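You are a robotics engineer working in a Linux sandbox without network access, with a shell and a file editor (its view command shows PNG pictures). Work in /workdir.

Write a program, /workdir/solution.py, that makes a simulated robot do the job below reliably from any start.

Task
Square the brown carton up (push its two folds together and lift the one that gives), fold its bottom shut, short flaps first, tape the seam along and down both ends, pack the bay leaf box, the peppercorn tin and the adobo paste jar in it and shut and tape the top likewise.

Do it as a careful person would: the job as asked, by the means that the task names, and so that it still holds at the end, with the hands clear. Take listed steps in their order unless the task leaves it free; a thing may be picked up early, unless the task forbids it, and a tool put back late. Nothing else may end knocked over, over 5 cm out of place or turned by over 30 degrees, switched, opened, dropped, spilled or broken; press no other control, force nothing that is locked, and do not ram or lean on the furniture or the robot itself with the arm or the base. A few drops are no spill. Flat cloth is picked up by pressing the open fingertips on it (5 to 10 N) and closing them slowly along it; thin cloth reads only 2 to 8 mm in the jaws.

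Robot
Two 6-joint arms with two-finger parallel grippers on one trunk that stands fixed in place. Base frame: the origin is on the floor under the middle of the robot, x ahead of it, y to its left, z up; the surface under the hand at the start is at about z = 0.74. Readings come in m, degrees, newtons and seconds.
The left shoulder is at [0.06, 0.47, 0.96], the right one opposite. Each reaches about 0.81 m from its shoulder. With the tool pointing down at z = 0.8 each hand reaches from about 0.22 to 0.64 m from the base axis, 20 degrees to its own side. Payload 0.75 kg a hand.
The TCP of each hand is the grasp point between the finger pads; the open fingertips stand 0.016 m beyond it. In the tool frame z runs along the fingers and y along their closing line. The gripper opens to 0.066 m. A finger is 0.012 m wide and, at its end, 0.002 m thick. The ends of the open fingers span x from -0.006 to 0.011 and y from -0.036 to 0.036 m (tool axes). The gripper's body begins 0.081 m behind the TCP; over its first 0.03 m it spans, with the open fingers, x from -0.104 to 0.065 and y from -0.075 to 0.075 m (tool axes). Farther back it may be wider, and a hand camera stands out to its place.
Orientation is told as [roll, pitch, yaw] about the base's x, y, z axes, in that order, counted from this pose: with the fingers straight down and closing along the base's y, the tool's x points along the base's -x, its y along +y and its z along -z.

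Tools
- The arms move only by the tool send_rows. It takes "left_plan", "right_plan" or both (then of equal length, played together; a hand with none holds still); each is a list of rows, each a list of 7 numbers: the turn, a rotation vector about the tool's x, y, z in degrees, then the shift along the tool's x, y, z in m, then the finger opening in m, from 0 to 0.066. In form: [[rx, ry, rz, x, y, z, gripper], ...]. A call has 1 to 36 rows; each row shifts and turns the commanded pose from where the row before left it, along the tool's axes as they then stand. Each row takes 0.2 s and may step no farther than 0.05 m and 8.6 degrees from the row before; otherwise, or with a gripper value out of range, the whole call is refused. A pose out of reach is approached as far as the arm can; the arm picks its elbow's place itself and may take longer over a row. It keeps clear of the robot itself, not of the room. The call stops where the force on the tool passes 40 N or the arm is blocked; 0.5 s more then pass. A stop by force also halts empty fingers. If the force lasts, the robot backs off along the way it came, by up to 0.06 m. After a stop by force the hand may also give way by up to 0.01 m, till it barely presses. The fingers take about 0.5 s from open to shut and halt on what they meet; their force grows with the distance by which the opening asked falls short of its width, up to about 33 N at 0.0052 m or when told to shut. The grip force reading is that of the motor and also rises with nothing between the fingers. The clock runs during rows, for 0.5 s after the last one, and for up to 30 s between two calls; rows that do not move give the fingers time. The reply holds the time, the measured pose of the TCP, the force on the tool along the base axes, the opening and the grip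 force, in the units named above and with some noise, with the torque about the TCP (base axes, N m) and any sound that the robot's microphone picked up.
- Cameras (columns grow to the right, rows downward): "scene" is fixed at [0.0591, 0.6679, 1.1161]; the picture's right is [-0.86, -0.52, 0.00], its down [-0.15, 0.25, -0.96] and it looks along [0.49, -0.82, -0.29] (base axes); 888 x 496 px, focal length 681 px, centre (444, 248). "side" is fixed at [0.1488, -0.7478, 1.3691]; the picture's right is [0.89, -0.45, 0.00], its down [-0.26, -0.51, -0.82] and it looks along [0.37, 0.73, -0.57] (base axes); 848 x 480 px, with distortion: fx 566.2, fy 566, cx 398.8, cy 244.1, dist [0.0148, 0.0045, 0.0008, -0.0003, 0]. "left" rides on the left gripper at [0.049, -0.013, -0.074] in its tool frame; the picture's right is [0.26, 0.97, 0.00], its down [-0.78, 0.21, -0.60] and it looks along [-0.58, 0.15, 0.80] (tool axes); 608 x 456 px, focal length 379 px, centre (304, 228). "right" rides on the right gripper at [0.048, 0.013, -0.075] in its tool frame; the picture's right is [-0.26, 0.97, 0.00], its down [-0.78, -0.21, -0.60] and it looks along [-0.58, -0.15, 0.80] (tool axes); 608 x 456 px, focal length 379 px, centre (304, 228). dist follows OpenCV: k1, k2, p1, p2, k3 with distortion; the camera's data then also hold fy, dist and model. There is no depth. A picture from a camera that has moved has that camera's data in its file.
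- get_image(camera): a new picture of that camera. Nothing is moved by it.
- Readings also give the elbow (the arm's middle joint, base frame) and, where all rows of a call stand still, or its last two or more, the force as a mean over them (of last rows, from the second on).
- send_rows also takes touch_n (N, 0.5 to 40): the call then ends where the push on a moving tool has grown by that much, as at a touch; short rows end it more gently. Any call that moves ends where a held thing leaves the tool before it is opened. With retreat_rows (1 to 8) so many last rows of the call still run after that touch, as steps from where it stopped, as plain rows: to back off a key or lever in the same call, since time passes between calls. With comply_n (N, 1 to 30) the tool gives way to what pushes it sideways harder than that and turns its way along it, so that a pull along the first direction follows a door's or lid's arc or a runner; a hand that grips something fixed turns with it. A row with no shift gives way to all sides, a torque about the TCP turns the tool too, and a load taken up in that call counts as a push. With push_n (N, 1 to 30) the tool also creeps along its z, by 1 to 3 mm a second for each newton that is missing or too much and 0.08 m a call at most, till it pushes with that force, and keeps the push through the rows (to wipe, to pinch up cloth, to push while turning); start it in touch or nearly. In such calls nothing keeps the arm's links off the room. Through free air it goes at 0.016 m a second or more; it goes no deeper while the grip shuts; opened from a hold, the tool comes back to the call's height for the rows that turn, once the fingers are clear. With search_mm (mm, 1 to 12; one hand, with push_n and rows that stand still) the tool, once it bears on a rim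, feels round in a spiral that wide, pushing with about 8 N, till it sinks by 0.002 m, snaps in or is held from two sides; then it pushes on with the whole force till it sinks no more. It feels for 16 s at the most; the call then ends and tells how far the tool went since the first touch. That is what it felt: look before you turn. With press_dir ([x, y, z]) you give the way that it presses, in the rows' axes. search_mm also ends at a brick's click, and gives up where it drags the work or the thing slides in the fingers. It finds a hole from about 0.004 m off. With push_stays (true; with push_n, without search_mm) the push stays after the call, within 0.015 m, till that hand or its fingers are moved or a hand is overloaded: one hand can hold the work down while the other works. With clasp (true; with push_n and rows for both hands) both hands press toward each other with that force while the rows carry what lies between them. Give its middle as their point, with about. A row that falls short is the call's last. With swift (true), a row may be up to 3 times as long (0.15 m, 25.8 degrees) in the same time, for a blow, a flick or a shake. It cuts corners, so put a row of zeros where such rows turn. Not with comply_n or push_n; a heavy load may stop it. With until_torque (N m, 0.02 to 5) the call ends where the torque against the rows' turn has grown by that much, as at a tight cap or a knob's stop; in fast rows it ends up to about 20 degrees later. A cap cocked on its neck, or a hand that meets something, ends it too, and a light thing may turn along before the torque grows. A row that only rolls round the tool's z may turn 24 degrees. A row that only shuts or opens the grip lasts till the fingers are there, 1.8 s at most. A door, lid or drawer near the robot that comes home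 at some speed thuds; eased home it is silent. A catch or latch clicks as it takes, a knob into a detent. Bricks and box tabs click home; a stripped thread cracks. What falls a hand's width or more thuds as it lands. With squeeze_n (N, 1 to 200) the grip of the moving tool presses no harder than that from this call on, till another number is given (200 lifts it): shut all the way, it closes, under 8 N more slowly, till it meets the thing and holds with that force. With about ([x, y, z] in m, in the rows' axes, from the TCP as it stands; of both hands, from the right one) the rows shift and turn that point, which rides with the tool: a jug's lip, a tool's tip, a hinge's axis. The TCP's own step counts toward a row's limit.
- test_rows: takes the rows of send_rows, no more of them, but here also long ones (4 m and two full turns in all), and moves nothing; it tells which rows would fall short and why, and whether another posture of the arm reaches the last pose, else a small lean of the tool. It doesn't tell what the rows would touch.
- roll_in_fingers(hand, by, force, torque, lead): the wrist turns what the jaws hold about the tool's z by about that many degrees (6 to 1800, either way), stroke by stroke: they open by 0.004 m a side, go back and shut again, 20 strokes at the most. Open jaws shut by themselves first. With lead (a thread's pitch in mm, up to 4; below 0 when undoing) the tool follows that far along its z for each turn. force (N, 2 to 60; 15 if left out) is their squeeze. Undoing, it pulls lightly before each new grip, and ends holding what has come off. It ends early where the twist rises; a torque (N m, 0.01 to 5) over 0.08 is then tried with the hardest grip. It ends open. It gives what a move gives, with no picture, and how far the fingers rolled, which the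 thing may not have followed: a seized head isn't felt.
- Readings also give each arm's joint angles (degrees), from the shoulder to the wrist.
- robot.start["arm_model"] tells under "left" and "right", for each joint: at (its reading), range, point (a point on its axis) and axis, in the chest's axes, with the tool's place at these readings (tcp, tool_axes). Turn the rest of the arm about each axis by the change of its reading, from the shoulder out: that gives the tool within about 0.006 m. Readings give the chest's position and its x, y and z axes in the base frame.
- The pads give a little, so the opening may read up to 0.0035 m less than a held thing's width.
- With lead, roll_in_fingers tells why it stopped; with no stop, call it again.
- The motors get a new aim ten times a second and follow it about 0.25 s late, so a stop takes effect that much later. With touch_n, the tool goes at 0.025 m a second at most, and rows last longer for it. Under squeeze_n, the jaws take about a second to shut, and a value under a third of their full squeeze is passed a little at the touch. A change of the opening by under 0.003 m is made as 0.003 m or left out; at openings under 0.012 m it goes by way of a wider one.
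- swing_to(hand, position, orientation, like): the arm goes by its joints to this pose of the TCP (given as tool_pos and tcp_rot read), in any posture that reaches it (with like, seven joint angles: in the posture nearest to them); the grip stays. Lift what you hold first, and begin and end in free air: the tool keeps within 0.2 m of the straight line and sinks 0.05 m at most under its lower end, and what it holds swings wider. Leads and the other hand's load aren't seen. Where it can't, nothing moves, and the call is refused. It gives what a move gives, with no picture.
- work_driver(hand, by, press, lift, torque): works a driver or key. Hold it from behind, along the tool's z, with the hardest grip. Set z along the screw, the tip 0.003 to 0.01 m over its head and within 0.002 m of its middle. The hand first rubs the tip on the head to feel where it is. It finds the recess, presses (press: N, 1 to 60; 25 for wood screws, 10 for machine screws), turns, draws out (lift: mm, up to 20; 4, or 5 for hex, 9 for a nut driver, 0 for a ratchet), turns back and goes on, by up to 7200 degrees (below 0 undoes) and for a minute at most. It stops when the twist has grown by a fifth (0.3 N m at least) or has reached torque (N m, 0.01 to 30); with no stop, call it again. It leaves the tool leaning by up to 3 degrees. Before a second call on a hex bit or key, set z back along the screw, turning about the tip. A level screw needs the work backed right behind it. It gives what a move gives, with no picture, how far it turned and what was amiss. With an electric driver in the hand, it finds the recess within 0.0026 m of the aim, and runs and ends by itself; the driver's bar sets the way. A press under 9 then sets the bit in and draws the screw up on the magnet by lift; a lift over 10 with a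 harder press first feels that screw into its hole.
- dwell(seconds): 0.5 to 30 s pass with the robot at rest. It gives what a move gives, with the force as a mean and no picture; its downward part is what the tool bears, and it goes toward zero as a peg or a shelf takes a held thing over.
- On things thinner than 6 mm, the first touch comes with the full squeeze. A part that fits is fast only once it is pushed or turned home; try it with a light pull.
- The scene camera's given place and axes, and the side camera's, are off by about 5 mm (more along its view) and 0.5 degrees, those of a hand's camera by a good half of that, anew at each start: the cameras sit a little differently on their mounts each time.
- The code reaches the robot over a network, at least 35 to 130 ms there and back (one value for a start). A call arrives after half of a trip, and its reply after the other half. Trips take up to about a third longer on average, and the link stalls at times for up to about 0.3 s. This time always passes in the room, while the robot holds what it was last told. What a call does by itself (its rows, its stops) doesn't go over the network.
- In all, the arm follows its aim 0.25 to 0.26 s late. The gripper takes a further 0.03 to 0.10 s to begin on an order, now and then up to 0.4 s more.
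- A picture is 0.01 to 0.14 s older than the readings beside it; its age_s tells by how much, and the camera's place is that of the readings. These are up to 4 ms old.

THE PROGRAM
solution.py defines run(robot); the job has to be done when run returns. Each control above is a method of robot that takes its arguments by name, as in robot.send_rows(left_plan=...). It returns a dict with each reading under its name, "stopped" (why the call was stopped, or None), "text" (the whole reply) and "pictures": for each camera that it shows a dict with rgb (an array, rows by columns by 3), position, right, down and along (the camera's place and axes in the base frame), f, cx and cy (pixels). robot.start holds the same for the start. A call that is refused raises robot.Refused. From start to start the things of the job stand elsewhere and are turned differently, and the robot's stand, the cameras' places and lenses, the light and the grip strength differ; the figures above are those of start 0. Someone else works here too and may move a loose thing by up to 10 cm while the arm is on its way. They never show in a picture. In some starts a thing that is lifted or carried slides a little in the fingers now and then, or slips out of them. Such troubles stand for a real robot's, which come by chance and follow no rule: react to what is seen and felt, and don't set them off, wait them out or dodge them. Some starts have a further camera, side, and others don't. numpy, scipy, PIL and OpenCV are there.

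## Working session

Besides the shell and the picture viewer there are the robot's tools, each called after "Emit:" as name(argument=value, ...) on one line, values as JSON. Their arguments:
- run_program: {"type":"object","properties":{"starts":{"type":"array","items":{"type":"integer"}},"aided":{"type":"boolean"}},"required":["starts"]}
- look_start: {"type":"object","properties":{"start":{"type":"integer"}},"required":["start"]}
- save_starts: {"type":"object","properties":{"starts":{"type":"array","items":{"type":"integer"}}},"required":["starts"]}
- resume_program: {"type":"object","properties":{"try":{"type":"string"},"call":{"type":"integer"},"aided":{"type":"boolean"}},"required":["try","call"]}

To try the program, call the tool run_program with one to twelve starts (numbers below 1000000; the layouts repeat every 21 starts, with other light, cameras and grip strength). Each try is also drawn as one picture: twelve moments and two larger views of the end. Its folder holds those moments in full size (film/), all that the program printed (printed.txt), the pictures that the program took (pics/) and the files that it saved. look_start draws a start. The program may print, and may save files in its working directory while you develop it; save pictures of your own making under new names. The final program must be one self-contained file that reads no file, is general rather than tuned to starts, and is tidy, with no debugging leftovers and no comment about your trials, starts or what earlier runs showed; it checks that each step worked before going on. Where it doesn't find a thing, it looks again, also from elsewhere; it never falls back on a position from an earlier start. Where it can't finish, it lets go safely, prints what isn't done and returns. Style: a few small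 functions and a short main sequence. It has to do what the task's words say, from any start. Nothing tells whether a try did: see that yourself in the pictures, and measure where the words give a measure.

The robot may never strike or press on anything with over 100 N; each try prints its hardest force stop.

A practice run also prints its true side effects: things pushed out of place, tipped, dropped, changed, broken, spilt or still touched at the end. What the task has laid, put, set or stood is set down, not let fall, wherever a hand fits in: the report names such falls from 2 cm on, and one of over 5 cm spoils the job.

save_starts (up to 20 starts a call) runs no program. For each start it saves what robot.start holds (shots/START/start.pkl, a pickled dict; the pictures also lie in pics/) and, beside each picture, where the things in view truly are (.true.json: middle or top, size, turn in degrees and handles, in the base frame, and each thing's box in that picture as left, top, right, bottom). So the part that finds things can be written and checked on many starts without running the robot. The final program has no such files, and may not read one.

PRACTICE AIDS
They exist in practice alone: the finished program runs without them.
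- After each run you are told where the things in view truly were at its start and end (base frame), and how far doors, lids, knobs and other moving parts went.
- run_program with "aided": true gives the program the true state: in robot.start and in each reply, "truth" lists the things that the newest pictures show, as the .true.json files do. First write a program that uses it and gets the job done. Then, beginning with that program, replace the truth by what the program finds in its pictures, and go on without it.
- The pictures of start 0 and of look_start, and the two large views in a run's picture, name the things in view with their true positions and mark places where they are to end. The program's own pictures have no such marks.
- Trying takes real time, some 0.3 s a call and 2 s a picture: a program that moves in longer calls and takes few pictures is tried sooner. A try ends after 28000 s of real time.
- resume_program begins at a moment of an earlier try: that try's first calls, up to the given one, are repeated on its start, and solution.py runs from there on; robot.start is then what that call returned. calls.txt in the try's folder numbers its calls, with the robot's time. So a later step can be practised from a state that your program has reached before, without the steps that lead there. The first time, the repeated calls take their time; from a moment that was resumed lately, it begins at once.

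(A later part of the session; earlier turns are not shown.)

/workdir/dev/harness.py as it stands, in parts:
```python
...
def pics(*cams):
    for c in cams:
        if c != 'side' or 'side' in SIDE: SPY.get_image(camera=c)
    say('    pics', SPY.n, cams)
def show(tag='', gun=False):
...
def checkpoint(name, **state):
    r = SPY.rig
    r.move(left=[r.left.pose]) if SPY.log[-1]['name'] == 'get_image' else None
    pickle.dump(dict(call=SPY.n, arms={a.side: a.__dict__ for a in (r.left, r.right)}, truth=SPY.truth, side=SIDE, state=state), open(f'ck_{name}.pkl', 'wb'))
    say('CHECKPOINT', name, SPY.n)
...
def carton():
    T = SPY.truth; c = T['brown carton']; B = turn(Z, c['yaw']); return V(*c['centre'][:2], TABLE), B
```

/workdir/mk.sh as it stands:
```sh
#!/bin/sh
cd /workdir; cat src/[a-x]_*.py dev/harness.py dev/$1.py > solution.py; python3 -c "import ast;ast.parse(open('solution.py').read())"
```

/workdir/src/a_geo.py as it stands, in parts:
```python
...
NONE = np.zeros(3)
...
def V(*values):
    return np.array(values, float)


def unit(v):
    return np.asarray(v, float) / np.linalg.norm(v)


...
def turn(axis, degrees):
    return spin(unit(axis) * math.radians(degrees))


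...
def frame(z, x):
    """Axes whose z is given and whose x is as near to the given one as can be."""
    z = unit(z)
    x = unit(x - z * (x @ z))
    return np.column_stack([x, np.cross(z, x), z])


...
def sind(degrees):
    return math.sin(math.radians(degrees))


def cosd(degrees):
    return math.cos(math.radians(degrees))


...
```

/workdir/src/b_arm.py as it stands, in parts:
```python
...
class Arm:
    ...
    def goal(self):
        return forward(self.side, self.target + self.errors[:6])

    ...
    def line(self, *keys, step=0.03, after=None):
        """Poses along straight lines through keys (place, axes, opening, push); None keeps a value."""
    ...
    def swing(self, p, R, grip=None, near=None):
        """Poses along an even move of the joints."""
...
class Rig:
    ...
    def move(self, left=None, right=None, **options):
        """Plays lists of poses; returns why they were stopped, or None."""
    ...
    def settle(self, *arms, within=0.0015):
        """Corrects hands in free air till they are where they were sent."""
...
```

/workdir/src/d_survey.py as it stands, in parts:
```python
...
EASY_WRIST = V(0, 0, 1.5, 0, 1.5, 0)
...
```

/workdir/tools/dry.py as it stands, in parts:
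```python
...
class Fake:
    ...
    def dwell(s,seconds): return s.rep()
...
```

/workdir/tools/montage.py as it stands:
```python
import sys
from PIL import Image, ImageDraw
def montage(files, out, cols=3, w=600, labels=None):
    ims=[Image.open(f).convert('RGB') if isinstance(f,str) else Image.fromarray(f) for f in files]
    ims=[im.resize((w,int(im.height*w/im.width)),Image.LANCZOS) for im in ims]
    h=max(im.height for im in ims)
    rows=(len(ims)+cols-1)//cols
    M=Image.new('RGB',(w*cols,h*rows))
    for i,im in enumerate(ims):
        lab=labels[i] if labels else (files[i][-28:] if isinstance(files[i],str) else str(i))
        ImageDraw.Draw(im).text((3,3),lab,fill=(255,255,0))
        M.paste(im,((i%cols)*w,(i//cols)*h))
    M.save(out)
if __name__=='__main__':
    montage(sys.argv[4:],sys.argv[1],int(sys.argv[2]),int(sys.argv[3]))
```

```bash
cd /workdir && cat > lg <<'E'
#!/bin/sh
cd /workdir; d=$(ls -d runs/*${1:-start}* | tail -1); echo $d; sed -e 's/ o0//g' $d/log.txt | cut -c1-${2:-190}
E
chmod +x lg; ./lg
```

```text
runs/010_start10
    pics 30 ('side',)
[35] down t=72 l:e-0/-0/1 F-5/6/9 r:e2/1/3 F-8/-2/6 w 2.0 b 0/-0/0/0 t 0/-0/0/0 423/-38/742 -91/0
[36] meet t=74 l:e0/-1/1 F-6/8/11 r:e6/-1/2 F-7/-3/6 w 2.0 b 0/-0/0/0 t 0/-0/0/0 423/-33/742 -91/0
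[37] in t=75 l:e0/-3/2 F-2/18/4 r:e7/2/2 F-5/-16/2 w 2.0 b 0/-0/0/0 t 0/-0/0/0 422/-30/742 -90/0
[38] arc 8 t=76 l:e-0/-4/2 F-2/16/2 r:e8/2/4 F6/-12/-7 w 9.0 b 0/-0/0/0 t 0/-0/0/0 422/-30/742 -90/0
[39] arc 16 t=78 l:e-1/-5/2 F-1/12/2 r:e5/0/2 F-2/-12/-6 w 16.4 b 0/-0/0/0 t 0/-0/0/0 421/-32/743 -90/0
[40] arc 30 t=79 l:e-1/-4/2 F-2/9/6 r:e4/1/2 F-2/-7/-5 w 30.6 b 0/-0/0/0 t 0/-0/0/0 421/-32/743 -90/0
[41] arc 45 t=81 l:e-0/-4/2 F-4/8/5 r:e4/-0/1 F-0/-4/-6 w 45.2 b 0/-0/0/0 t 0/-0/0/0 421/-32/743 -91/1
[42] arc 60 t=83 l:e-0/-4/2 F-3/7/4 r:e5/-2/1 F-9/-9/3 w 59.6 b 0/-0/0/0 t 0/-0/0/0 421/-33/743 -91/1
[43] arc 70 t=84 l:e-0/-4/2 F-0/4/5 r:e5/-1/2 F-8/-10/3 w 70.5 b 0/-0/0/0 t 0/-0/0/0 421/-33/743 -91/1
[44] arc 80 t=86 l:e-0/-4/2 F-6/8/7 r:e15/-20/-3 F-10/-19/-0 w 73.0 b 0/-0/0/0 t 0/-0/0/0 425/-33/743 -89/1
    pics 46 ('side', 'scene')
CHECKPOINT arc 47
[48] released t=91 l:e2/-3/2 F-2/3/6 r:e5/-2/3 F10/6/-2 w 25.3 b 0/-0/0/0 t 0/-0/0/0 424/-34/742 -90/0
[49] later t=96 l:e2/-3/2 F-2/3/6 r:e5/-2/3 F10/6/-2 w 25.3 b 0/-0/0/0 t 0/-0/0/0 424/-34/742 -90/0
    pics 51 ('side', 'scene')
[52]  t=98 l:e0/-1/1 F2/-1/-5 r:e5/-3/2 F0/1/-6 w 25.3 b 0/-0/0/0 t 0/-0/0/0 424/-34/742 -90/0
[54] flap 20 t=105 l:e-1/-1/-2 F3/-1/-1 o66 r:e4/-1/3 F2/3/4 w 18.7 b 0/-0/0/0 t 0/-0/0/0 425/-32/742 -91/0
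[55] back t=106 l:e-1/-1/-1 F2/-1/-1 o66 r:e3/-1/2 F0/-1/-7 w 18.5 b 0/-0/0/0 t 0/-0/0/0 425/-32/742 -91/0
[56] flap 40 t=109 l:e-1/-1/-1 F1/-2/-2 o66 r:e5/-2/3 F-5/-6/4 w 13.0 b 0/-0/0/0 t 0/-0/0/0 427/-31/742 -90/0
[57] back t=110 l:e-1/-1/-1 F4/-0/1 o66 r:e4/-1/4 F-0/-0/-7 w 12.8 b 0/-0/0/0 t 0/-0/0/0 427/-31/742 -90/0
[58] flap 65 t=114 l:e-2/-1/-1 F2/-1/2 o66 r:e5/-1/3 F-5/-6/4 w 7.7 b 0/-0/0/0 t 0/-0/0/0 429/-30/742 -90/0
[59] back t=116 l:e-2/-0/-1 F3/-2/1 o66 r:e3/-4/0 F-0/-1/-7 w 7.8 b 0/-0/0/0 t 0/-0/0/0 429/-30/742 -90/0
[60] later t=127 l:e-2/-0/-1 F3/-2/1 o66 r:e3/-4/0 F-0/-1/-7 w 7.8 b 0/-0/0/0 t 0/-0/0/0 429/-30/742 -90/0
    pics 62 ('side', 'scene')
```

```bash
cd /workdir && ls runs/010_start10/pics | grep png | tail -8; python3 tools/montage.py view/a.png 2 700 $(ls runs/010_start10/pics/*.png | tail -6 | head -4)
```

```text
040_side.png
059_side.png
060_scene.png
065_side.png
066_scene.png
080_side.png
081_scene.png
```

View /workdir/view/a.png

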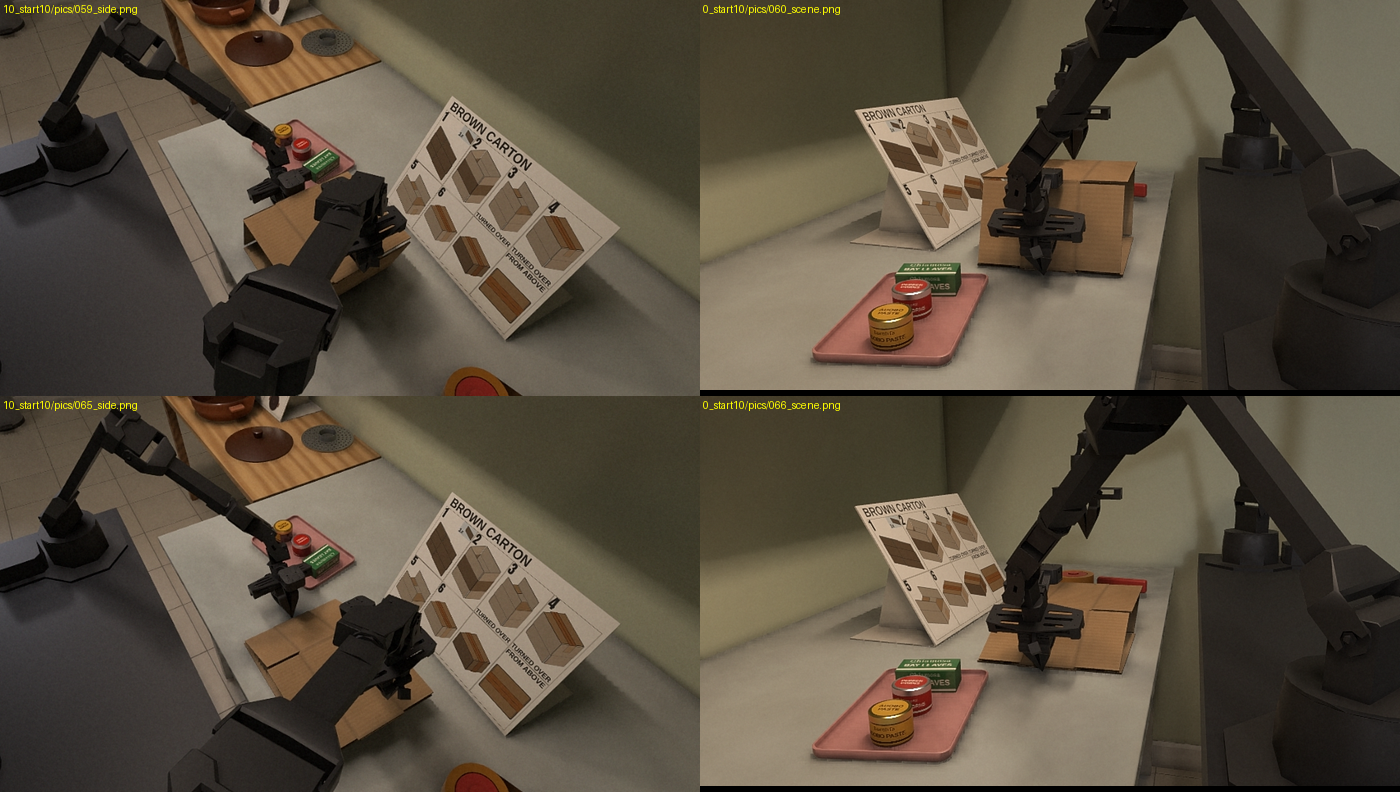

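```bash
cd /workdir && cat > dev/e5.py <<'E'
RESUME = ('010_start10', 'arc')
TIP = V(-0.002, 0, 0.016)
def main(rig, L, R, o, yaw):
    o, B = carton(); u, v = B[:, 0], B[:, 1]; W = lambda a, b, z: o + B @ V(a, b, z)
    def r(th, out=0, t=None, rad=0.15):
        t = np.interp(th, (10, 80), (32, 0)) if t is None else t
        RR = frame(-u * sind(t) - Z * cosd(t), u); return (W(0.112 + rad * cosd(th) + out * sind(th), 0, 0.005 + rad * sind(th) - out * cosd(th)) - RR @ V(-0.0035, 0, 0.012), RR, 0, NONE)
    for th in (65, 55, 45, 35, 25, 15):
        rig.move(right=R.line(r(th), step=0.006)); show(f'back {th}')
    rig.move(left=L.line((L.goal[0] - u * 0.02 + Z * 0.02, None, None, NONE), (L.goal[0] - u * 0.04 + Z * 0.12,)))
    d = turn(Z, -10) @ v; RL = frame(d * sind(49) - Z * cosd(49), Z * -1)
    l = lambda b, z, f=NONE: (W(0.01, b, z) - RL @ V(0.007, 0, 0.016), RL, 0, f)
    rig.move(left=L.swing(*l(-0.16, 0.1)[:3], EASY_WRIST)); rig.move(left=L.line(l(-0.15, 0.02))); rig.settle(L)
    rig.move(left=L.line(l(-0.117, 0.015), l(-0.117, 0.003, -6 * Z), step=0.008)); show('hold'); pics('side', 'scene')
    checkpoint('hold', o=o, yaw=yaw)
    def way(th): return r(th, t=np.interp(th, (10, 50, 80), (32, 25, 32)), rad=np.interp(th, (30, 70), (0.15, 0.135)))
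    now = 15
    for top in (60, 90, 105, 120, 135, 150):
        rig.move(right=R.line(*[way(th) for th in range(now, top + 1, 5)], step=0.015)); show(f'to {top}')
        if top == 120: pics('side', 'scene')
        now = max(15, top - 70)
        rig.move(right=R.line(*[way(th) for th in range(top, now - 1, -5)], step=0.015)); show(f'  back {now}')
        if SPY.truth['left wall']['now'] > 84: break
    SPY.dwell(seconds=10); show('later'); pics('side', 'scene')
    checkpoint('sq', o=o, yaw=yaw)
E
./mk.sh e5
```

```text
(no output)
```

Emit:
resume_program(try="010_start10", call=47, aided=true)

```text
start 10: the program ran to its end; ended at 164 s after 34 calls; force stops 0; side effects: none; picture: runs/011_start10/film.png
truly, at the start (base frame, m): brown carton middle [0.423, -0.038, 0.742], turned -91.0 degrees; bay leaf box middle [0.579, 0.196, 0.762], turned -166.0 degrees; brown carton inside top [0.379, -0.037, 0.818], turned -91.0 degrees; peppercorn tin middle [0.565, 0.275, 0.764], turned -170.0 degrees; adobo paste jar middle [0.55, 0.353, 0.764], turned -170.0 degrees; pink tray middle [0.565, 0.275, 0.747], turned -170.0 degrees; brown carton left bottom flap middle [0.339, -0.001, 0.748], turned to 0.0 degrees (shut 90.0, open 0.0); brown carton front bottom flap middle [0.335, -0.036, 0.742], turned to 0.0 degrees (shut 90.0, open 0.0); brown carton left wall middle [0.424, -0.003, 0.748], turned to 2.0 degrees (shut 90.0, open 0.0); brown carton back bottom flap middle [0.332, -0.186, 0.751], turned to 0.0 degrees (shut 90.0, open 0.0); brown carton right bottom flap middle [0.335, -0.221, 0.744], turned to -0.0 degrees (shut 90.0, open 0.0); brown carton back wall middle [0.421, -0.188, 0.751], turned to 178.0 degrees (shut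 90.0, open 0.0); brown carton left top flap middle [0.509, -0.004, 0.748], turned to 0.0 degrees (shut 90.0, open 0.0); brown carton right wall middle [0.42, -0.223, 0.744], turned to 2.0 degrees (shut 90.0, open 0.0); brown carton front top flap middle [0.512, -0.039, 0.742], turned to 0.0 degrees (shut 90.0, open 0.0); brown carton back top flap middle [0.51, -0.189, 0.751], turned to 0.0 degrees (shut 90.0, open 0.0)
truly, at the end (base frame, m): brown carton middle [0.426, -0.034, 0.742], turned -88.0 degrees; bay leaf box middle [0.579, 0.196, 0.762], turned -166.0 degrees; brown carton inside top [0.381, -0.035, 0.818], turned -88.0 degrees; peppercorn tin middle [0.565, 0.275, 0.764], turned -170.0 degrees; adobo paste jar middle [0.55, 0.353, 0.764], turned -170.0 degrees; brown carton back wall middle [0.43, -0.17, 0.809], turned to 155.2 degrees (shut 90.0, open 0.0); brown carton left bottom flap middle [0.34, 0.007, 0.777], turned to 0.0 degrees (shut 90.0, open 0.0); brown carton front bottom flap middle [0.337, -0.036, 0.742], turned to 0.0 degrees (shut 90.0, open 0.0); brown carton back top flap middle [0.518, -0.167, 0.809], turned to 0.0 degrees (shut 90.0, open 0.0); brown carton right wall middle [0.431, -0.213, 0.773], turned to 24.8 degrees (shut 90.0, open 0.0); brown carton back bottom flap middle [0.341, -0.172, 0.809], turned to 0.0 degrees (shut 90.0, open 0.0); brown carton right top flap middle [0.516, -0.21, 0.773], turned to -0.0 degrees (shut 90.0, open 0.0); brown carton right bottom flap middle [0.346, -0.215, 0.773], turned to -0.0 degrees (shut 90.0, open 0.0); brown carton left wall middle [0.424, 0.009, 0.777], turned to 24.8 degrees (shut 90.0, open 0.0); brown carton front top flap middle [0.514, -0.031, 0.742], turned to 0.0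 degrees (shut 90.0, open 0.0); brown carton left top flap middle [0.509, 0.011, 0.777], turned to 0.0 degrees (shut 90.0, open 0.0)
truly, parts that move: brown carton left bottom flap turns from 90 (shut) to 0 (open) degrees: 0 at the start, 0 to 0 on the way, 0 at the end; brown carton front bottom flap turns from 90 (shut) to 0 (open) degrees: 0 at the start, 0 to 0 on the way, 0 at the end; brown carton left wall turns from 90 (shut) to 0 (open) degrees: 2 at the start, 2 to 73 on the way, 24.8 at the end; brown carton back bottom flap turns from 90 (shut) to 0 (open) degrees: 0 at the start, 0 to 0 on the way, 0 at the end; brown carton right bottom flap turns from 90 (shut) to 0 (open) degrees: -0 at the start, -0 to -0 on the way, -0 at the end; brown carton back wall turns from 90 (shut) to 0 (open) degrees: 178 at the start, 107 to 178 on the way, 155.2 at the end; brown carton left top flap turns from 90 (shut) to 0 (open) degrees: 0 at the start, 0 to 0 on the way, 0 at the end; brown carton right wall turns from 90 (shut) to 0 (open) degrees: 2 at the start, 2 to 73 on the way, 24.8 at the end
```

```bash
cd /workdir && ./lg
```

```text
runs/011_start10
[48] back 65 t=89 l:e-0/-4/2 F-3/6/5 r:e7/-3/1 F12/6/-2 w 60.6 b 0/-0/0/0 t 0/-0/0/0 426/-33/745 -88/1
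[49] back 55 t=90 l:e0/-4/2 F-3/6/5 r:e5/-0/2 F11/7/-2 w 25.7 b 0/-0/0/0 t 0/-0/0/0 426/-34/742 -88/0
[50] back 45 t=92 l:e0/-5/2 F-3/5/6 r:e5/1/3 F10/4/-2 w 25.7 b 0/-0/0/0 t 0/-0/0/0 426/-34/742 -88/0
[51] back 35 t=94 l:e0/-5/2 F-3/6/6 r:e5/-0/3 F2/1/4 w 25.7 b 0/-0/0/0 t 0/-0/0/0 426/-34/742 -88/0
[52] back 25 t=95 l:e0/-5/2 F-3/6/4 r:e5/-1/4 F3/1/5 w 25.7 b 0/-0/0/0 t 0/-0/0/0 426/-34/742 -88/0
[53] back 15 t=97 l:e0/-5/2 F-3/6/6 r:e5/-0/3 F3/0/4 w 25.7 b 0/-0/0/0 t 0/-0/0/0 426/-34/742 -88/0
    call 56 left hand out of reach, approached as far as the arm can: row 2 (row 2: the arm would meet the robot's body; short by 0.026 m and 0.0 degrees)
    call 57 left hand out of reach, approached as far as the arm can: row 1 (row 1: the arm would meet the robot's body; short by 0.049 m and 0.0 degrees)
    call 58 left hand out of reach, approached as far as the arm can: row 1 (row 1: the arm would meet the robot's body; short by 0.048 m and 0.0 degrees)
    call 59 left hand out of reach, approached as far as the arm can: row 1 (row 1: the arm would meet the robot's body; short by 0.047 m and 0.0 degrees)
    call 60 left hand out of reach, approached as far as the arm can: row 1 (row 1: the arm would meet the robot's body; short by 0.02 m and 0.0 degrees)
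[60] hold t=107 l:e-42/-3/70 F-1/4/5 r:e4/-1/1 F-0/-0/2 w 25.7 b 0/-0/0/0 t 0/-0/0/0 426/-34/742 -88/0
    pics 62 ('side', 'scene')
CHECKPOINT hold 63
[64] to 60 t=111 l:e-42/-3/70 F-1/4/5 r:e4/0/3 F-2/0/-5 w 25.7 b 0/-0/0/0 t 0/-0/0/0 426/-34/742 -88/0
[65]   back 15 t=113 l:e-42/-3/70 F-1/4/4 r:e5/-0/3 F2/0/3 w 25.7 b 0/-0/0/0 t 0/-0/0/0 426/-34/742 -88/0
[66] to 90 t=117 l:e-42/-3/70 F-1/3/6 r:e4/-2/1 F-9/-5/2 w 25.7 b 0/-0/0/0 t 0/-0/0/0 426/-34/742 -88/0
[67]   back 20 t=121 l:e-42/-3/70 F-2/3/4 r:e7/-0/1 F2/1/3 w 25.7 b 0/-0/0/0 t 0/-0/0/0 426/-34/742 -88/0
[68] to 105 t=125 l:e-42/-4/70 F-1/3/5 r:e6/-2/2 F-5/-4/1 w 25.7 b 0/-0/0/0 t 0/-0/0/0 426/-34/742 -88/0
[69]   back 35 t=129 l:e-42/-4/70 F-1/3/4 r:e6/-1/2 F2/0/4 w 25.7 b 0/-0/0/0 t 0/-0/0/0 426/-34/742 -88/0
[70] to 120 t=133 l:e-42/-4/70 F-0/3/5 r:e6/-3/1 F-9/-7/2 w 25.7 b 0/-0/0/0 t 0/-0/0/0 426/-34/742 -88/0
    pics 72 ('side', 'scene')
[73]   back 50 t=137 l:e-42/-4/70 F-0/2/6 r:e6/-0/3 F9/4/-2 w 25.7 b 0/-0/0/0 t 0/-0/0/0 426/-34/742 -88/0
[74] to 135 t=141 l:e-42/-4/70 F-2/1/4 r:e5/-2/0 F-8/-8/3 w 25.7 b 0/-0/0/0 t 0/-0/0/0 426/-34/742 -88/0
[75]   back 65 t=144 l:e-42/-4/70 F-1/3/5 r:e6/-3/1 F10/6/-4 w 25.7 b 0/-0/0/0 t 0/-0/0/0 426/-34/742 -88/0
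[76] to 150 t=149 l:e-42/-4/70 F-2/1/4 r:e5/-3/1 F-9/-8/3 w 25.0 b 0/-0/0/0 t 0/-0/0/0 426/-34/742 -88/0
[77]   back 80 t=152 l:e-42/-4/70 F-0/2/4 r:e7/-1/1 F12/6/-3 w 24.8 b 0/-0/0/0 t 0/-0/0/0 426/-34/742 -88/0
[78] later t=163 l:e-42/-4/70 F-0/2/4 r:e7/-1/1 F12/6/-3 w 24.8 b 0/-0/0/0 t 0/-0/0/0 426/-34/742 -88/0
    pics 80 ('side', 'scene')
CHECKPOINT sq 81
```

```bash
cd /workdir && cat > dev/e5.py <<'E'
RESUME = ('008_start10', 'cal')
TIP = V(-0.002, 0, 0.016)
def main(rig, L, R, o, yaw):
    pics('side'); B = turn(Z, yaw); u, v = B[:, 0], B[:, 1]; W = lambda a, b, z: o + B @ V(a, b, z)
    def l(a, z, f=NONE, t=25):
        RL = frame(u * sind(t) - Z * cosd(t), -u); return (W(a, 0, z) - RL @ V(0.007, 0, 0.016), RL, 0, f)
    def r(a, z, f=NONE, t=32, deep=0.004):
        RR = frame(-u * sind(t) - Z * cosd(t), u); return (W(a, 0, z) - RR @ V(-0.002 - 0.385 * deep, 0, 0.016 - deep), RR, 0, f)
    rig.move(left=L.swing(*l(-0.13, 0.07)[:3], EASY_WRIST), right=R.swing(*r(0.272, 0.09)[:3], EASY_WRIST))
    rig.move(left=L.line(l(-0.128, 0.012), step=0.02), right=R.line(r(0.272, 0.024), step=0.02)); rig.settle(L, R)
    rig.move(left=L.line(l(-0.128, -.001, -Z), step=0.005), right=R.line(r(0.272, .007), step=0.005)); show('down')
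    o = o - u * 0.008
    rig.move(right=R.line(r(0.262, .007), step=0.005)); show('meet')
    rig.move(left=L.line(l(-0.12, -.001, 18 * u - Z)), right=R.line(r(0.262, .007, -18 * u))); show('in')
    C = lambda th: (0.112 + 0.15 * cosd(th), 0.005 + 0.15 * sind(th))
    for th in (8, 16, 30):
        F = np.interp(th, (10, 20, 45, 90), (18, 12, 6, 4)); a, z = C(th); d = unit(u * (a + 0.11) + Z * z)
        rig.move(left=L.line(l(-0.12, -.001, F * (d @ u) * u - Z)), right=R.line(r(a, z, -F * d), step=0.008)); show(f'arc {th}')
    rig.move(left=L.line(l(-0.12, -.001, -Z)), right=R.line(r(a, z), r(a + 0.025, z, NONE), r(a + 0.03, z - 0.03), step=0.008)); show('rel')
    th0 = SPY.truth['left wall']['now']; a, z = C(max(th0, 6))
    rig.move(right=R.line(r(a + 0.01, z, NONE, 30, 0.016), r(a, z, NONE, 30, 0.016), step=0.008)); show('again')
    for th in (15, 25, 35, 45, 55, 65, 75, 82):
        if th < th0: continue
        F = np.interp(th, (10, 20, 45, 90), (18, 12, 6, 5)); a, z = C(th); d = unit(u * (a + 0.11) + Z * z)
        rig.move(left=L.line(l(-0.12, -.001, F * (d @ u) * u - Z, np.interp(th, (30, 70), (25, 38)))), right=R.line(r(a, z, -F * d, np.interp(th, (15, 80), (30, -22)), 0.016), step=0.008)); show(f'arc {th}')
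    rad = lambda th, N=12: -N * (u * cosd(th) + Z * sind(th)) + 2 * (Z * cosd(th) - u * sind(th))
    rig.move(right=R.line(r(*C(82), rad(82), -22, 0.016))); show('press'); pics('side', 'scene')
    rig.move(left=L.line(l(-0.13, 0.01, NONE, 38), l(-0.2, 0.08, NONE, 38), l(-0.3, 0.15, NONE, 38))); show('left gone')
    checkpoint('press', o=o, yaw=yaw)
    for top in (95, 110, 125):
        rig.move(right=R.line(*[r(*C(th), rad(th, np.interp(th, (85, 120), (12, 2))), -22, 0.016) for th in range(top - 10, top + 1, 5)], step=0.008)); show(f'to {top}')
    pics('side', 'scene')
    for th in (115, 105, 95, 85, 75, 65):
        a, z = C(th); rig.move(right=R.line(r(a + (0.008 if th < 110 else 0), z, NONE, np.interp(th, (90, 120), (0, -22)), 0.02), step=0.008)); show(f'back {th}')
    pics('side', 'scene')
E
./mk.sh e5
```

```text
(no output)
```

Emit:
resume_program(try="008_start10", call=29, aided=true)

```text
start 10: the program ran to its end; ended at 102 s after 27 calls; force stops 0; side effects: parcel right is still touched; picture: runs/012_start10/film.png
truly, at the start (base frame, m): brown carton middle [0.423, -0.038, 0.742], turned -91.0 degrees; bay leaf box middle [0.579, 0.196, 0.762], turned -166.0 degrees; brown carton inside top [0.379, -0.037, 0.818], turned -91.0 degrees; peppercorn tin middle [0.565, 0.275, 0.764], turned -170.0 degrees; adobo paste jar middle [0.55, 0.353, 0.764], turned -170.0 degrees; pink tray middle [0.565, 0.275, 0.747], turned -170.0 degrees; brown carton left bottom flap middle [0.339, -0.001, 0.748], turned to 0.0 degrees (shut 90.0, open 0.0); brown carton front bottom flap middle [0.335, -0.036, 0.742], turned to 0.0 degrees (shut 90.0, open 0.0); brown carton left wall middle [0.424, -0.003, 0.748], turned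 to 2.0 degrees (shut 90.0, open 0.0); brown carton back bottom flap middle [0.332, -0.186, 0.751], turned to 0.0 degrees (shut 90.0, open 0.0); brown carton right bottom flap middle [0.335, -0.221, 0.744], turned to -0.0 degrees (shut 90.0, open 0.0); brown carton back wall middle [0.421, -0.188, 0.751], turned to 178.0 degrees (shut 90.0, open 0.0); brown carton left top flap middle [0.509, -0.004, 0.748], turned to 0.0 degrees (shut 90.0, open 0.0); brown carton right wall middle [0.42, -0.223, 0.744], turned to 2.0 degrees (shut 90.0, open 0.0); brown carton front top flap middle [0.512, -0.039, 0.742], turned to 0.0 degrees (shut 90.0, open 0.0); brown carton back top flap middle [0.51, -0.189, 0.751], turned to 0.0 degrees (shut 90.0, open 0.0)
truly, at the end (base frame, m): brown carton middle [0.421, -0.029, 0.742], turned -90.0 degrees; bay leaf box middle [0.579, 0.196, 0.762], turned -166.0 degrees; peppercorn tin middle [0.565, 0.275, 0.764], turned -170.0 degrees; adobo paste jar middle [0.55, 0.353, 0.764], turned -170.0 degrees; brown carton right wall middle [0.421, -0.117, 0.816], turned to 108.1 degrees (shut 90.0, open 0.0); brown carton right top flap middle [0.506, -0.117, 0.815], turned to -0.1 degrees (shut 90.0, open 0.0); brown carton back wall middle [0.421, 0.018, 0.888], turned to 71.9 degrees (shut 90.0, open 0.0); brown carton right bottom flap middle [0.336, -0.117, 0.815], turned to -0.0 degrees (shut 90.0, open 0.0); brown carton back top flap middle [0.51, 0.018, 0.888], turned to 0.0 degrees (shut 90.0, open 0.0); brown carton back bottom flap middle [0.332, 0.018, 0.888], turned to 0.0 degrees (shut 90.0, open 0.0); brown carton front top flap middle [0.51, -0.029, 0.742], turned to 0.0 degrees (shut 90.0, open 0.0); brown carton left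 wall middle [0.421, 0.106, 0.814], turned to 108.1 degrees (shut 90.0, open 0.0); brown carton front bottom flap middle [0.332, -0.029, 0.742], turned to 0.2 degrees (shut 90.0, open 0.0); brown carton left top flap middle [0.506, 0.106, 0.814], turned to 0.0 degrees (shut 90.0, open 0.0); pink tray middle [0.565, 0.275, 0.747], turned -170.0 degrees; brown carton left bottom flap middle [0.336, 0.106, 0.814], turned to -0.0 degrees (shut 90.0, open 0.0)
truly, parts that move: brown carton left bottom flap turns from 90 (shut) to 0 (open) degrees: 0 at the start, 0 to 0 on the way, -0 at the end; brown carton front bottom flap turns from 90 (shut) to 0 (open) degrees: 0 at the start, 0 to 0.2 on the way, 0.2 at the end; brown carton left wall turns from 90 (shut) to 0 (open) degrees: 2 at the start, 2 to 108.1 on the way, 108.1 at the end; brown carton back bottom flap turns from 90 (shut) to 0 (open) degrees: 0 at the start, 0 to 0 on the way, 0 at the end; brown carton right bottom flap turns from 90 (shut) to 0 (open) degrees: -0 at the start, -0 to -0 on the way, -0 at the end; brown carton back wall turns from 90 (shut) to 0 (open) degrees: 178 at the start, 71.9 to 178 on the way, 71.9 at the end; brown carton left top flap turns from 90 (shut) to 0 (open) degrees: 0 at the start, 0 to 0 on the way, 0 at the end; brown carton right wall turns from 90 (shut) to 0 (open) degrees: 2 at the start, 2 to 108.1 on the way, 108.1 at the end
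^^^^^^^
  File "solution.py", line 195, in row
    q = self.solve(p, R) - self.errors[:6]
        ~~~~~~~~~~^^^^^^
  File "solution.py", line 184, in solve
    raise Trouble(f'the {self.side} hand cannot reach {np.round(p, 3)}')
<run_path>.Trouble: the right hand cannot reach [ 0.423 -0.071  0.878]
```

```bash
cd /workdir && ./lg | sed 's/ b 0.*t [^ ]* / /'
```

```text
runs/012_start10
    pics 30 ('side',)
[35] down t=72 l:e-0/-0/1 F-10/9/10 r:e2/1/3 F-11/-3/10 w 2.0 423/-38/742 -91/0
[36] meet t=73 l:e0/-0/1 F-10/9/10 r:e7/-14/3 F-14/-12/18 w 2.0 423/-38/742 -91/0
[37] in t=75 l:e0/-2/2 F-8/22/3 r:e7/3/3 F-8/-16/5 w 2.0 423/-28/742 -90/0
[38] arc 8 t=76 l:e-0/-3/2 F-5/19/3 r:e8/3/5 F6/-12/-6 w 9.4 423/-29/743 -90/0
[39] arc 16 t=77 l:e-0/-3/2 F-8/17/4 r:e6/2/3 F4/-10/-6 w 16.9 421/-30/742 -90/0
[40] arc 30 t=79 l:e-0/-3/2 F-5/11/6 r:e4/-0/1 F-2/-7/-6 w 29.8 421/-31/743 -90/0
[41] rel t=82 l:e-0/-3/2 F-6/6/8 r:e6/0/2 F2/0/4 w 4.6 b -0/-0/0/0 t 0/-0/-0/0 421/-32/742 -91/0
[42] again t=84 l:e-0/-3/2 F-5/6/9 r:e6/-1/2 F-8/-2/5 w 4.6 b -0/-0/0/-0 t 0/-0/-0/0 421/-31/742 -91/0
[43] arc 15 t=85 l:e1/-4/2 F-7/18/4 r:e8/-1/4 F4/-11/-5 w 14.6 b -0/-0/0/-0 t 0/-0/-0/0 422/-31/742 -90/0
[44] arc 25 t=87 l:e0/-4/2 F-2/11/4 r:e6/-2/3 F-1/-9/-5 w 23.8 b -0/-0/0/-0 t 0/-0/-0/0 421/-32/743 -90/0
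[45] arc 35 t=88 l:e1/-5/2 F6/0/4 r:e6/-3/2 F-1/-8/-5 w 33.4 b -0/-0/0/-0 t 0/-0/-0/0 421/-32/743 -90/1
[46] arc 45 t=89 l:e1/-4/2 F7/-2/1 r:e6/-2/3 F-4/-8/-2 w 44.1 b -0/-0/0/-0 t 0/-0/-0/0 421/-32/743 -90/1
[47] arc 55 t=91 l:e1/-4/2 F8/-1/1 r:e6/-4/1 F-9/-11/3 w 52.8 b -0/-0/0/-0 t 0/-0/-0/0 421/-32/743 -91/1
[48] arc 65 t=92 l:e0/-4/2 F1/3/5 r:e6/-3/2 F-7/-12/3 w 63.1 b -0/-0/0/-0 t 0/-0/-0/0 421/-31/744 -90/1
[49] arc 75 t=94 l:e0/-3/2 F0/3/7 r:e6/-2/3 F-9/-12/5 w 73.6 b -0/-0/0/-0 t 0/-0/-0/0 421/-31/744 -90/1
[50] arc 82 t=95 l:e0/-3/2 F2/1/7 r:e6/-3/4 F-8/-13/6 w 80.5 b -0/-0/0/-0 t 0/-0/-0/0 421/-31/744 -90/1
[51] press t=96 l:e0/-3/2 F2/1/6 r:e6/-3/4 F-9/-13/20 w 80.4 b -0/-0/0/-0 t 0/-0/-0/0 421/-31/744 -90/1
    pics 53 ('side', 'scene')
[54] left gone t=99 l:e0/-0/-3 F7/-2/-4 r:e7/-3/4 F-8/-11/20 w 78.7 b -0/-0/0/0 t 0/-0/0/0 421/-31/742 -90/0
CHECKPOINT press 54
[55] to 95 t=100 l:e-0/-0/-3 F7/-1/-4 r:e6/-1/6 F-8/-12/18 w 92.6 b -0/-0/0/0 t 0/-0/0/0 421/-31/742 -90/0
[56] to 110 t=102 l:e-0/-1/-2 F6/-2/-4 r:e6/0/6 F-8/-9/12 w 108.1 b -0/-0/0/0 t 0/-0/0/0 421/-29/742 -90/0
Traceback (most recent call last):
  File "solution.py", line 557, in run
    try: main(rig, rig.left, rig.right, **(ck['state'] if ck else {}))
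         ~~~~^^^^^^^^^^^^^^^^^^^^^^^^^^^^^^^^^^^^^^^^^^^^^^^^^^^^^^^^^
  File "solution.py", line 593, in main
    rig.move(right=R.line(*[r(*C(th), rad(th, np.interp(th, (85, 120), (12, 2))), -22, 0.016) for th in range(top - 10, top + 1, 5)], step=0.008)); show(f'to {top}')
    ~~~~~~~~^^^^^^^^^^^^^^^^^^^^^^^^^^^^^^^^^^^^^^^^^^^^^^^^^^^^^^^^^^^^^^^^^^^^^^^^^^^^^^^^^^^^^^^^^^^^^^^^^^^^^^^^^^^^^^^^^^^^^^^^^^^^^^^^^^^^^^
  File "solution.py", line 249, in move
    plans = {arm.side + '_plan': [arm.row(*path[min(i, len(path) - 1)]) for i in rows]
                                  ~~~~~~~^^^^^^^^^^^^^^^^^^^^^^^^^^^^^^
  File "solution.py", line 195, in row
    q = self.solve(p, R) - self.errors[:6]
        ~~~~~~~~~~^^^^^^
  File "solution.py", line 184, in solve
    raise Trouble(f'the {self.side} hand cannot reach {np.round(p, 3)}')
<run_path>.Trouble: the right hand cannot reach [ 0.423 -0.071  0.878]
```

```bash
cd /workdir && cat > dev/e5.py <<'E'
RESUME = ('012_start10', 'press')
def main(rig, L, R, o, yaw):
    B = turn(Z, yaw); u, v = B[:, 0], B[:, 1]; W = lambda a, b, z: o + B @ V(a, b, z)
    def l(a, z, f=NONE, t=25):
        RL = frame(u * sind(t) - Z * cosd(t), -u); return (W(a, 0, z) - RL @ V(0.007, 0, 0.016), RL, 0, f)
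    def r(th, f=NONE, out=0):
        t = np.interp(th, (15, 80, 90, 115), (30, -15, -15, 12)); a, z = 0.112 + 0.15 * cosd(th) + out, 0.005 + 0.15 * sind(th)
        RR = frame(-u * sind(t) - Z * cosd(t), u); return (W(a, 0, z) - RR @ V(-0.009, 0, -0.002), RR, 0, f)
    rad = lambda th: -np.interp(th, (85, 120), (12, 2)) * (u * cosd(th) + Z * sind(th)) + 2 * (Z * cosd(th) - u * sind(th))
    wall = lambda: SPY.truth['left wall']['now']
    for top, hold in ((90, 0), (90, 25), (110, 0), (130, 0), (150, 0)):
        if wall() < 78:
            th0 = int(wall()); rig.move(left=L.line(l(-0.16, 0.04, NONE, 38), l(-0.13, 0.006, NONE, 38), l(-0.122, -0.001, NONE, 38), step=0.02))
            rig.move(right=R.line(*[r(th, -4 * unit(u * (0.22 + 0.15 * cosd(th)) + Z * 0.15 * sind(th))) for th in np.linspace(th0, 82, 10)], r(82, rad(82)), step=0.015))
            rig.move(left=L.line(l(-0.13, 0.01, NONE, 38), l(-0.2, 0.08, NONE, 38), l(-0.3, 0.15, NONE, 38)))
        rig.move(right=R.line(*[r(th, rad(th)) for th in np.linspace(max(82, wall()), top, 6)], step=0.015)); show(f'to {top}')
        if hold: SPY.dwell(seconds=hold)
        rig.move(right=R.line(*[r(th, NONE, np.interp(top - th, (0, 15), (0, 0.006))) for th in np.arange(top, max(top - 70, 20), -5)], step=0.012)); show(f'  back from {top} {hold}')
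        if wall() > 84: break
    pics('side', 'scene'); checkpoint('sq', o=o, yaw=yaw)
E
./mk.sh e5
```

```text
(no output)
```

Emit:
resume_program(try="012_start10", call=54, aided=true)

```text
start 10: the program ran to its end; ended at 217 s after 26 calls; force stops 0; side effects: none; picture: runs/013_start10/film.png
truly, at the start (base frame, m): brown carton middle [0.423, -0.038, 0.742], turned -91.0 degrees; bay leaf box middle [0.579, 0.196, 0.762], turned -166.0 degrees; brown carton inside top [0.379, -0.037, 0.818], turned -91.0 degrees; peppercorn tin middle [0.565, 0.275, 0.764], turned -170.0 degrees; adobo paste jar middle [0.55, 0.353, 0.764], turned -170.0 degrees; pink tray middle [0.565, 0.275, 0.747], turned -170.0 degrees; brown carton left bottom flap middle [0.339, -0.001, 0.748], turned to 0.0 degrees (shut 90.0, open 0.0); brown carton front bottom flap middle [0.335, -0.036, 0.742], turned to 0.0 degrees (shut 90.0, open 0.0); brown carton left wall middle [0.424, -0.003, 0.748], turned to 2.0 degrees (shut 90.0, open 0.0); brown carton back bottom flap middle [0.332, -0.186, 0.751], turned to 0.0 degrees (shut 90.0, open 0.0); brown carton right bottom flap middle [0.335, -0.221, 0.744], turned to -0.0 degrees (shut 90.0, open 0.0); brown carton back wall middle [0.421, -0.188, 0.751], turned to 178.0 degrees (shut 90.0, open 0.0); brown carton left top flap middle [0.509, -0.004, 0.748], turned to 0.0 degrees (shut 90.0, open 0.0); brown carton right wall middle [0.42, -0.223, 0.744], turned to 2.0 degrees (shut 90.0, open 0.0); brown carton front top flap middle [0.512, -0.039, 0.742], turned to 0.0 degrees (shut 90.0, open 0.0); brown carton back top flap middle [0.51, -0.189, 0.751], turned to 0.0 degrees (shut 90.0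, open 0.0)
truly, at the end (base frame, m): brown carton middle [0.433, -0.001, 0.742], turned -89.0 degrees; bay leaf box middle [0.579, 0.205, 0.762], turned -167.0 degrees; brown carton inside top [0.388, -0.002, 0.818], turned -89.0 degrees; peppercorn tin middle [0.566, 0.284, 0.764], turned -171.0 degrees; adobo paste jar middle [0.554, 0.363, 0.764], turned -171.0 degrees; brown carton back wall middle [0.437, -0.151, 0.752], turned to 177.5 degrees (shut 90.0, open 0.0); brown carton right wall middle [0.437, -0.186, 0.745], turned to 2.5 degrees (shut 90.0, open 0.0); brown carton back bottom flap middle [0.348, -0.153, 0.752], turned to 0.0 degrees (shut 90.0, open 0.0); brown carton right bottom flap middle [0.353, -0.188, 0.745], turned to -0.0 degrees (shut 90.0, open 0.0); brown carton back top flap middle [0.525, -0.148, 0.752], turned to 0.1 degrees (shut 90.0, open 0.0); brown carton right top flap middle [0.522, -0.184, 0.745], turned to -0.1 degrees (shut 90.0, open 0.0); pink tray middle [0.566, 0.284, 0.747], turned -171.0 degrees; brown carton front bottom flap middle [0.344, -0.003, 0.742], turned to 0.2 degrees (shut 90.0, open 0.0); brown carton front top flap middle [0.522, 0.001, 0.742], turned to 0.0 degrees (shut 90.0, open 0.0); brown carton left wall middle [0.432, 0.034, 0.749], turned to 2.5 degrees (shut 90.0, open 0.0); brown carton left bottom flap middle [0.347, 0.032, 0.749], turned to -0.0 degrees (shut 90.0, open 0.0)
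truly, parts that move: brown carton left bottom flap turns from 90 (shut) to 0 (open) degrees: 0 at the start, 0 to 0 on the way, -0 at the end; brown carton front bottom flap turns from 90 (shut) to 0 (open) degrees: 0 at the start, 0 to 0.2 on the way, 0.2 at the end; brown carton left wall turns from 90 (shut) to 0 (open) degrees: 2 at the start, 2 to 80.5 on the way, 2.5 at the end; brown carton back bottom flap turns from 90 (shut) to 0 (open) degrees: 0 at the start, 0 to 0 on the way, 0 at the end; brown carton right bottom flap turns from 90 (shut) to 0 (open) degrees: -0 at the start, -0 to -0 on the way, -0 at the end; brown carton back wall turns from 90 (shut) to 0 (open) degrees: 178 at the start, 99.5 to 178 on the way, 177.5 at the end; brown carton left top flap turns from 90 (shut) to 0 (open) degrees: 0 at the start, 0 to 2.6 on the way, 0.2 at the end; brown carton right wall turns from 90 (shut) to 0 (open) degrees: 2 at the start, 2 to 80.5 on the way, 2.5 at the end
```

```bash
cd /workdir && ./lg | sed 's/ b [-0].*t [^ ]* / /'
```

```text
runs/013_start10
[55] to 90 t=101 l:e-0/-0/-2 F7/-2/-5 r:e3/-4/-11 F-6/-9/2 w 61.5 426/31/742 -93/0
[56]   back from 90 0 t=107 l:e-1/-0/-2 F4/-2/-4 r:e6/-1/2 F3/1/3 w 31.5 427/36/742 -93/0
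[60] to 90 t=120 l:e-2/1/-2 F6/-2/-4 r:e-1/-2/-16 F-10/-12/-1 w 3.0 428/23/742 -92/0
[62]   back from 90 25 t=152 l:e-3/1/1 F3/-1/-1 r:e5/-2/1 F1/0/4 w 3.0 428/23/742 -92/0
[66] to 110 t=165 l:e-2/2/-2 F6/-1/-4 r:e4/-2/-9 F12/13/-1 w 2.2 429/16/742 -91/0
[67]   back from 110 0 t=172 l:e-2/2/-1 F4/-2/-4 r:e7/-0/1 F10/5/-3 w 2.2 429/16/742 -91/0
[71] to 130 t=187 l:e-2/-2/-1 F7/-2/-4 r:e4/-4/-6 F-9/-11/1 w 2.2 431/7/742 -90/0
[72]   back from 130 0 t=193 l:e-3/-2/-1 F6/-2/-4 r:e7/-1/1 F11/9/-2 w 2.2 431/7/742 -90/0
[76] to 150 t=209 l:e-3/-0/-1 F7/-2/-4 r:e6/-6/-8 F-10/-12/2 w 2.5 433/-1/742 -89/0
[77]   back from 150 0 t=216 l:e-3/0/-0 F6/-1/-3 r:e7/-2/1 F13/12/-0 w 2.5 433/-1/742 -89/0
    pics 79 ('side', 'scene')
CHECKPOINT sq 80
```

```bash
cd /workdir && cat > dev/e5.py <<'E'
RESUME = ('008_start10', 'cal')
def main(rig, L, R, o, yaw):
    pics('side'); B = turn(Z, yaw); u, v = B[:, 0], B[:, 1]; W = lambda a, b, z: o + B @ V(a, b, z)
    def l(a, z, f=NONE, t=25):
        RL = frame(u * sind(t) - Z * cosd(t), -u); return (W(a, 0, z) - RL @ V(0.007, 0, 0.016), RL, 0, f)
    def r(th, f=NONE, out=0, up=0):
        t = np.interp(th, (15, 80, 95, 125), (32, -10, -10, 15)); a, z = 0.112 + 0.15 * cosd(th) + out, 0.005 + 0.15 * sind(th) + up
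        deep = np.interp(th, (10, 40), (0.004, 0.018))
        RR = frame(-u * sind(t) - Z * cosd(t), u); return (W(a, 0, z) - RR @ V(-0.002 - 0.385 * deep, 0, 0.016 - deep), RR, 0, f)
    wall = lambda: SPY.truth['left wall']['now']
    rig.move(left=L.swing(*l(-0.13, 0.07)[:3], EASY_WRIST), right=R.swing(*r(0, NONE, .01, .09)[:3], EASY_WRIST))
    rig.move(left=L.line(l(-0.128, 0.012), step=0.02), right=R.line(r(0, NONE, .012, .02), step=0.02)); rig.settle(L, R)
    rig.move(left=L.line(l(-0.128, -.001, -Z), step=0.005), right=R.line(r(0, NONE, .012, .002), step=0.005)); show('down')
    o = o - u * 0.008
    rig.move(right=R.line(r(0, NONE, 0, .002), step=0.005))
    rig.move(left=L.line(l(-0.12, -.001, 18 * u - Z)), right=R.line(r(0, -18 * u, 0, .002))); show('in')
    def both(ths):
        for th in ths:
            F = np.interp(th, (10, 20, 45, 90), (18, 12, 6, 4)); d = unit(u * (0.22 + 0.15 * cosd(th)) + Z * 0.15 * sind(th))
            rig.move(left=L.line(l(-0.12 + np.interp(th, (30, 80), (0, .002)), -.001, F * (d @ u) * u - Z, np.interp(th, (30, 80), (25, 49)))), right=R.line(r(th, -F * d), step=0.008))
        show(f'arc {th}')
    def back(top):
        rig.move(right=R.line(*[r(th, NONE, np.interp(top - th, (0, 15), (0, 0.006))) for th in np.arange(top, max(top - 80, 10), -5)], step=0.012)); show(f'  back from {top}')
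    rad = lambda th: -np.interp(th, (95, 125), (8, 2)) * (u * cosd(th) + Z * sind(th)) + 2 * (Z * cosd(th) - u * sind(th))
    both((8, 16, 30, 45, 60, 75, 90)); back(90)
    both([t for t in (30, 45, 60, 75, 90) if t > wall()]); SPY.dwell(seconds=25); back(90)
    for top in (115, 135, 155):
        if top > 115: rig.move(left=L.line(l(-0.16, 0.02, NONE, 49), l(-0.13, 0.006, NONE, 49), l(-0.118, -0.001, NONE, 49), step=0.02))
        both([t for t in (30, 45, 60, 75, 90, 101) if t > wall()])
        rig.move(right=R.line(r(101, rad(101))))
        rig.move(left=L.line(l(-0.14, 0.005, NONE, 49), l(-0.22, 0.04, NONE, 49), l(-0.3, 0.1, NONE, 49))); show('left gone')
        if top == 115: checkpoint('press', o=o, yaw=yaw)
        rig.move(right=R.line(*[r(th, rad(th)) for th in np.linspace(101, top, 7)], step=0.012)); show(f'to {top}')
        back(top)
        if wall() > 84: break
    pics('side', 'scene'); checkpoint('sq', o=o, yaw=yaw)
E
./mk.sh e5
```

```text
(no output)
```

Emit:
resume_program(try="008_start10", call=29, aided=true)

```text
start 10: the program ran to its end; ended at 205 s after 57 calls; force stops 0; side effects: none; picture: runs/014_start10/film.png
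truly, at the start (base frame, m): brown carton middle [0.423, -0.038, 0.742], turned -91.0 degrees; bay leaf box middle [0.579, 0.196, 0.762], turned -166.0 degrees; brown carton inside top [0.379, -0.037, 0.818], turned -91.0 degrees; peppercorn tin middle [0.565, 0.275, 0.764], turned -170.0 degrees; adobo paste jar middle [0.55, 0.353, 0.764], turned -170.0 degrees; pink tray middle [0.565, 0.275, 0.747], turned -170.0 degrees; brown carton left bottom flap middle [0.339, -0.001, 0.748], turned to 0.0 degrees (shut 90.0, open 0.0); brown carton front bottom flap middle [0.335, -0.036, 0.742], turned to 0.0 degrees (shut 90.0, open 0.0); brown carton left wall middle [0.424, -0.003, 0.748], turned to 2.0 degrees (shut 90.0, open 0.0); brown carton back bottom flap middle [0.332, -0.186, 0.751], turned to 0.0 degrees (shut 90.0, open 0.0); brown carton right bottom flap middle [0.335, -0.221, 0.744], turned to -0.0 degrees (shut 90.0, open 0.0); brown carton back wall middle [0.421, -0.188, 0.751], turned to 178.0 degrees (shut 90.0, open 0.0); brown carton left top flap middle [0.509, -0.004, 0.748], turned to 0.0 degrees (shut 90.0, open 0.0); brown carton right wall middle [0.42, -0.223, 0.744], turned to 2.0 degrees (shut 90.0, open 0.0); brown carton front top flap middle [0.512, -0.039, 0.742], turned to 0.0 degrees (shut 90.0, open 0.0); brown carton back top flap middle [0.51, -0.189, 0.751], turned to 0.0 degrees (shut 90.0, open 0.0)
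truly, at the end (base frame, m): brown carton middle [0.417, -0.036, 0.742], turned -91.0 degrees; bay leaf box middle [0.579, 0.196, 0.762], turned -166.0 degrees; brown carton inside top [0.372, -0.035, 0.818], turned -91.0 degrees; peppercorn tin middle [0.565, 0.275, 0.764], turned -170.0 degrees; adobo paste jar middle [0.55, 0.354, 0.764], turned -170.0 degrees; brown carton back wall middle [0.414, -0.184, 0.771], turned to 170.4 degrees (shut 90.0, open 0.0); brown carton right wall middle [0.413, -0.221, 0.754], turned to 9.6 degrees (shut 90.0, open 0.0); brown carton back top flap middle [0.503, -0.186, 0.771], turned to 0.0 degrees (shut 90.0, open 0.0); brown carton back bottom flap middle [0.325, -0.182, 0.771], turned to 0.0 degrees (shut 90.0, open 0.0); brown carton right top flap middle [0.498, -0.222, 0.754], turned to -0.0 degrees (shut 90.0, open 0.0); brown carton right bottom flap middle [0.328, -0.219, 0.754], turned to -0.0 degrees (shut 90.0, open 0.0); pink tray middle [0.565, 0.275, 0.747], turned -170.0 degrees; brown carton front top flap middle [0.506, -0.038, 0.742], turned to 0.3 degrees (shut 90.0, open 0.0); brown carton left wall middle [0.418, 0.0, 0.758], turned to 9.6 degrees (shut 90.0, open 0.0); brown carton front bottom flap middle [0.328, -0.035, 0.742], turned to 0.0 degrees (shut 90.0, open 0.0); brown carton left top flap middle [0.503, -0.002, 0.758], turned to -0.0 degrees (shut 90.0, open 0.0)
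truly, parts that move: brown carton left bottom flap turns from 90 (shut) to 0 (open) degrees: 0 at the start, 0 to 0 on the way, 0 at the end; brown carton front bottom flap turns from 90 (shut) to 0 (open) degrees: 0 at the start, 0 to 0 on the way, 0 at the end; brown carton left wall turns from 90 (shut) to 0 (open) degrees: 2 at the start, 2 to 102.2 on the way, 9.6 at the end; brown carton back bottom flap turns from 90 (shut) to 0 (open) degrees: 0 at the start, 0 to 0 on the way, 0 at the end; brown carton right bottom flap turns from 90 (shut) to 0 (open) degrees: -0 at the start, -0 to -0 on the way, -0 at the end; brown carton back wall turns from 90 (shut) to 0 (open) degrees: 178 at the start, 77.8 to 178 on the way, 170.4 at the end; brown carton left top flap turns from 90 (shut) to 0 (open) degrees: 0 at the start, -0.1 to 1.3 on the way, -0 at the end; brown carton right wall turns from 90 (shut) to 0 (open) degrees: 2 at the start, 2 to 102.2 on the way, 9.6 at the end
```

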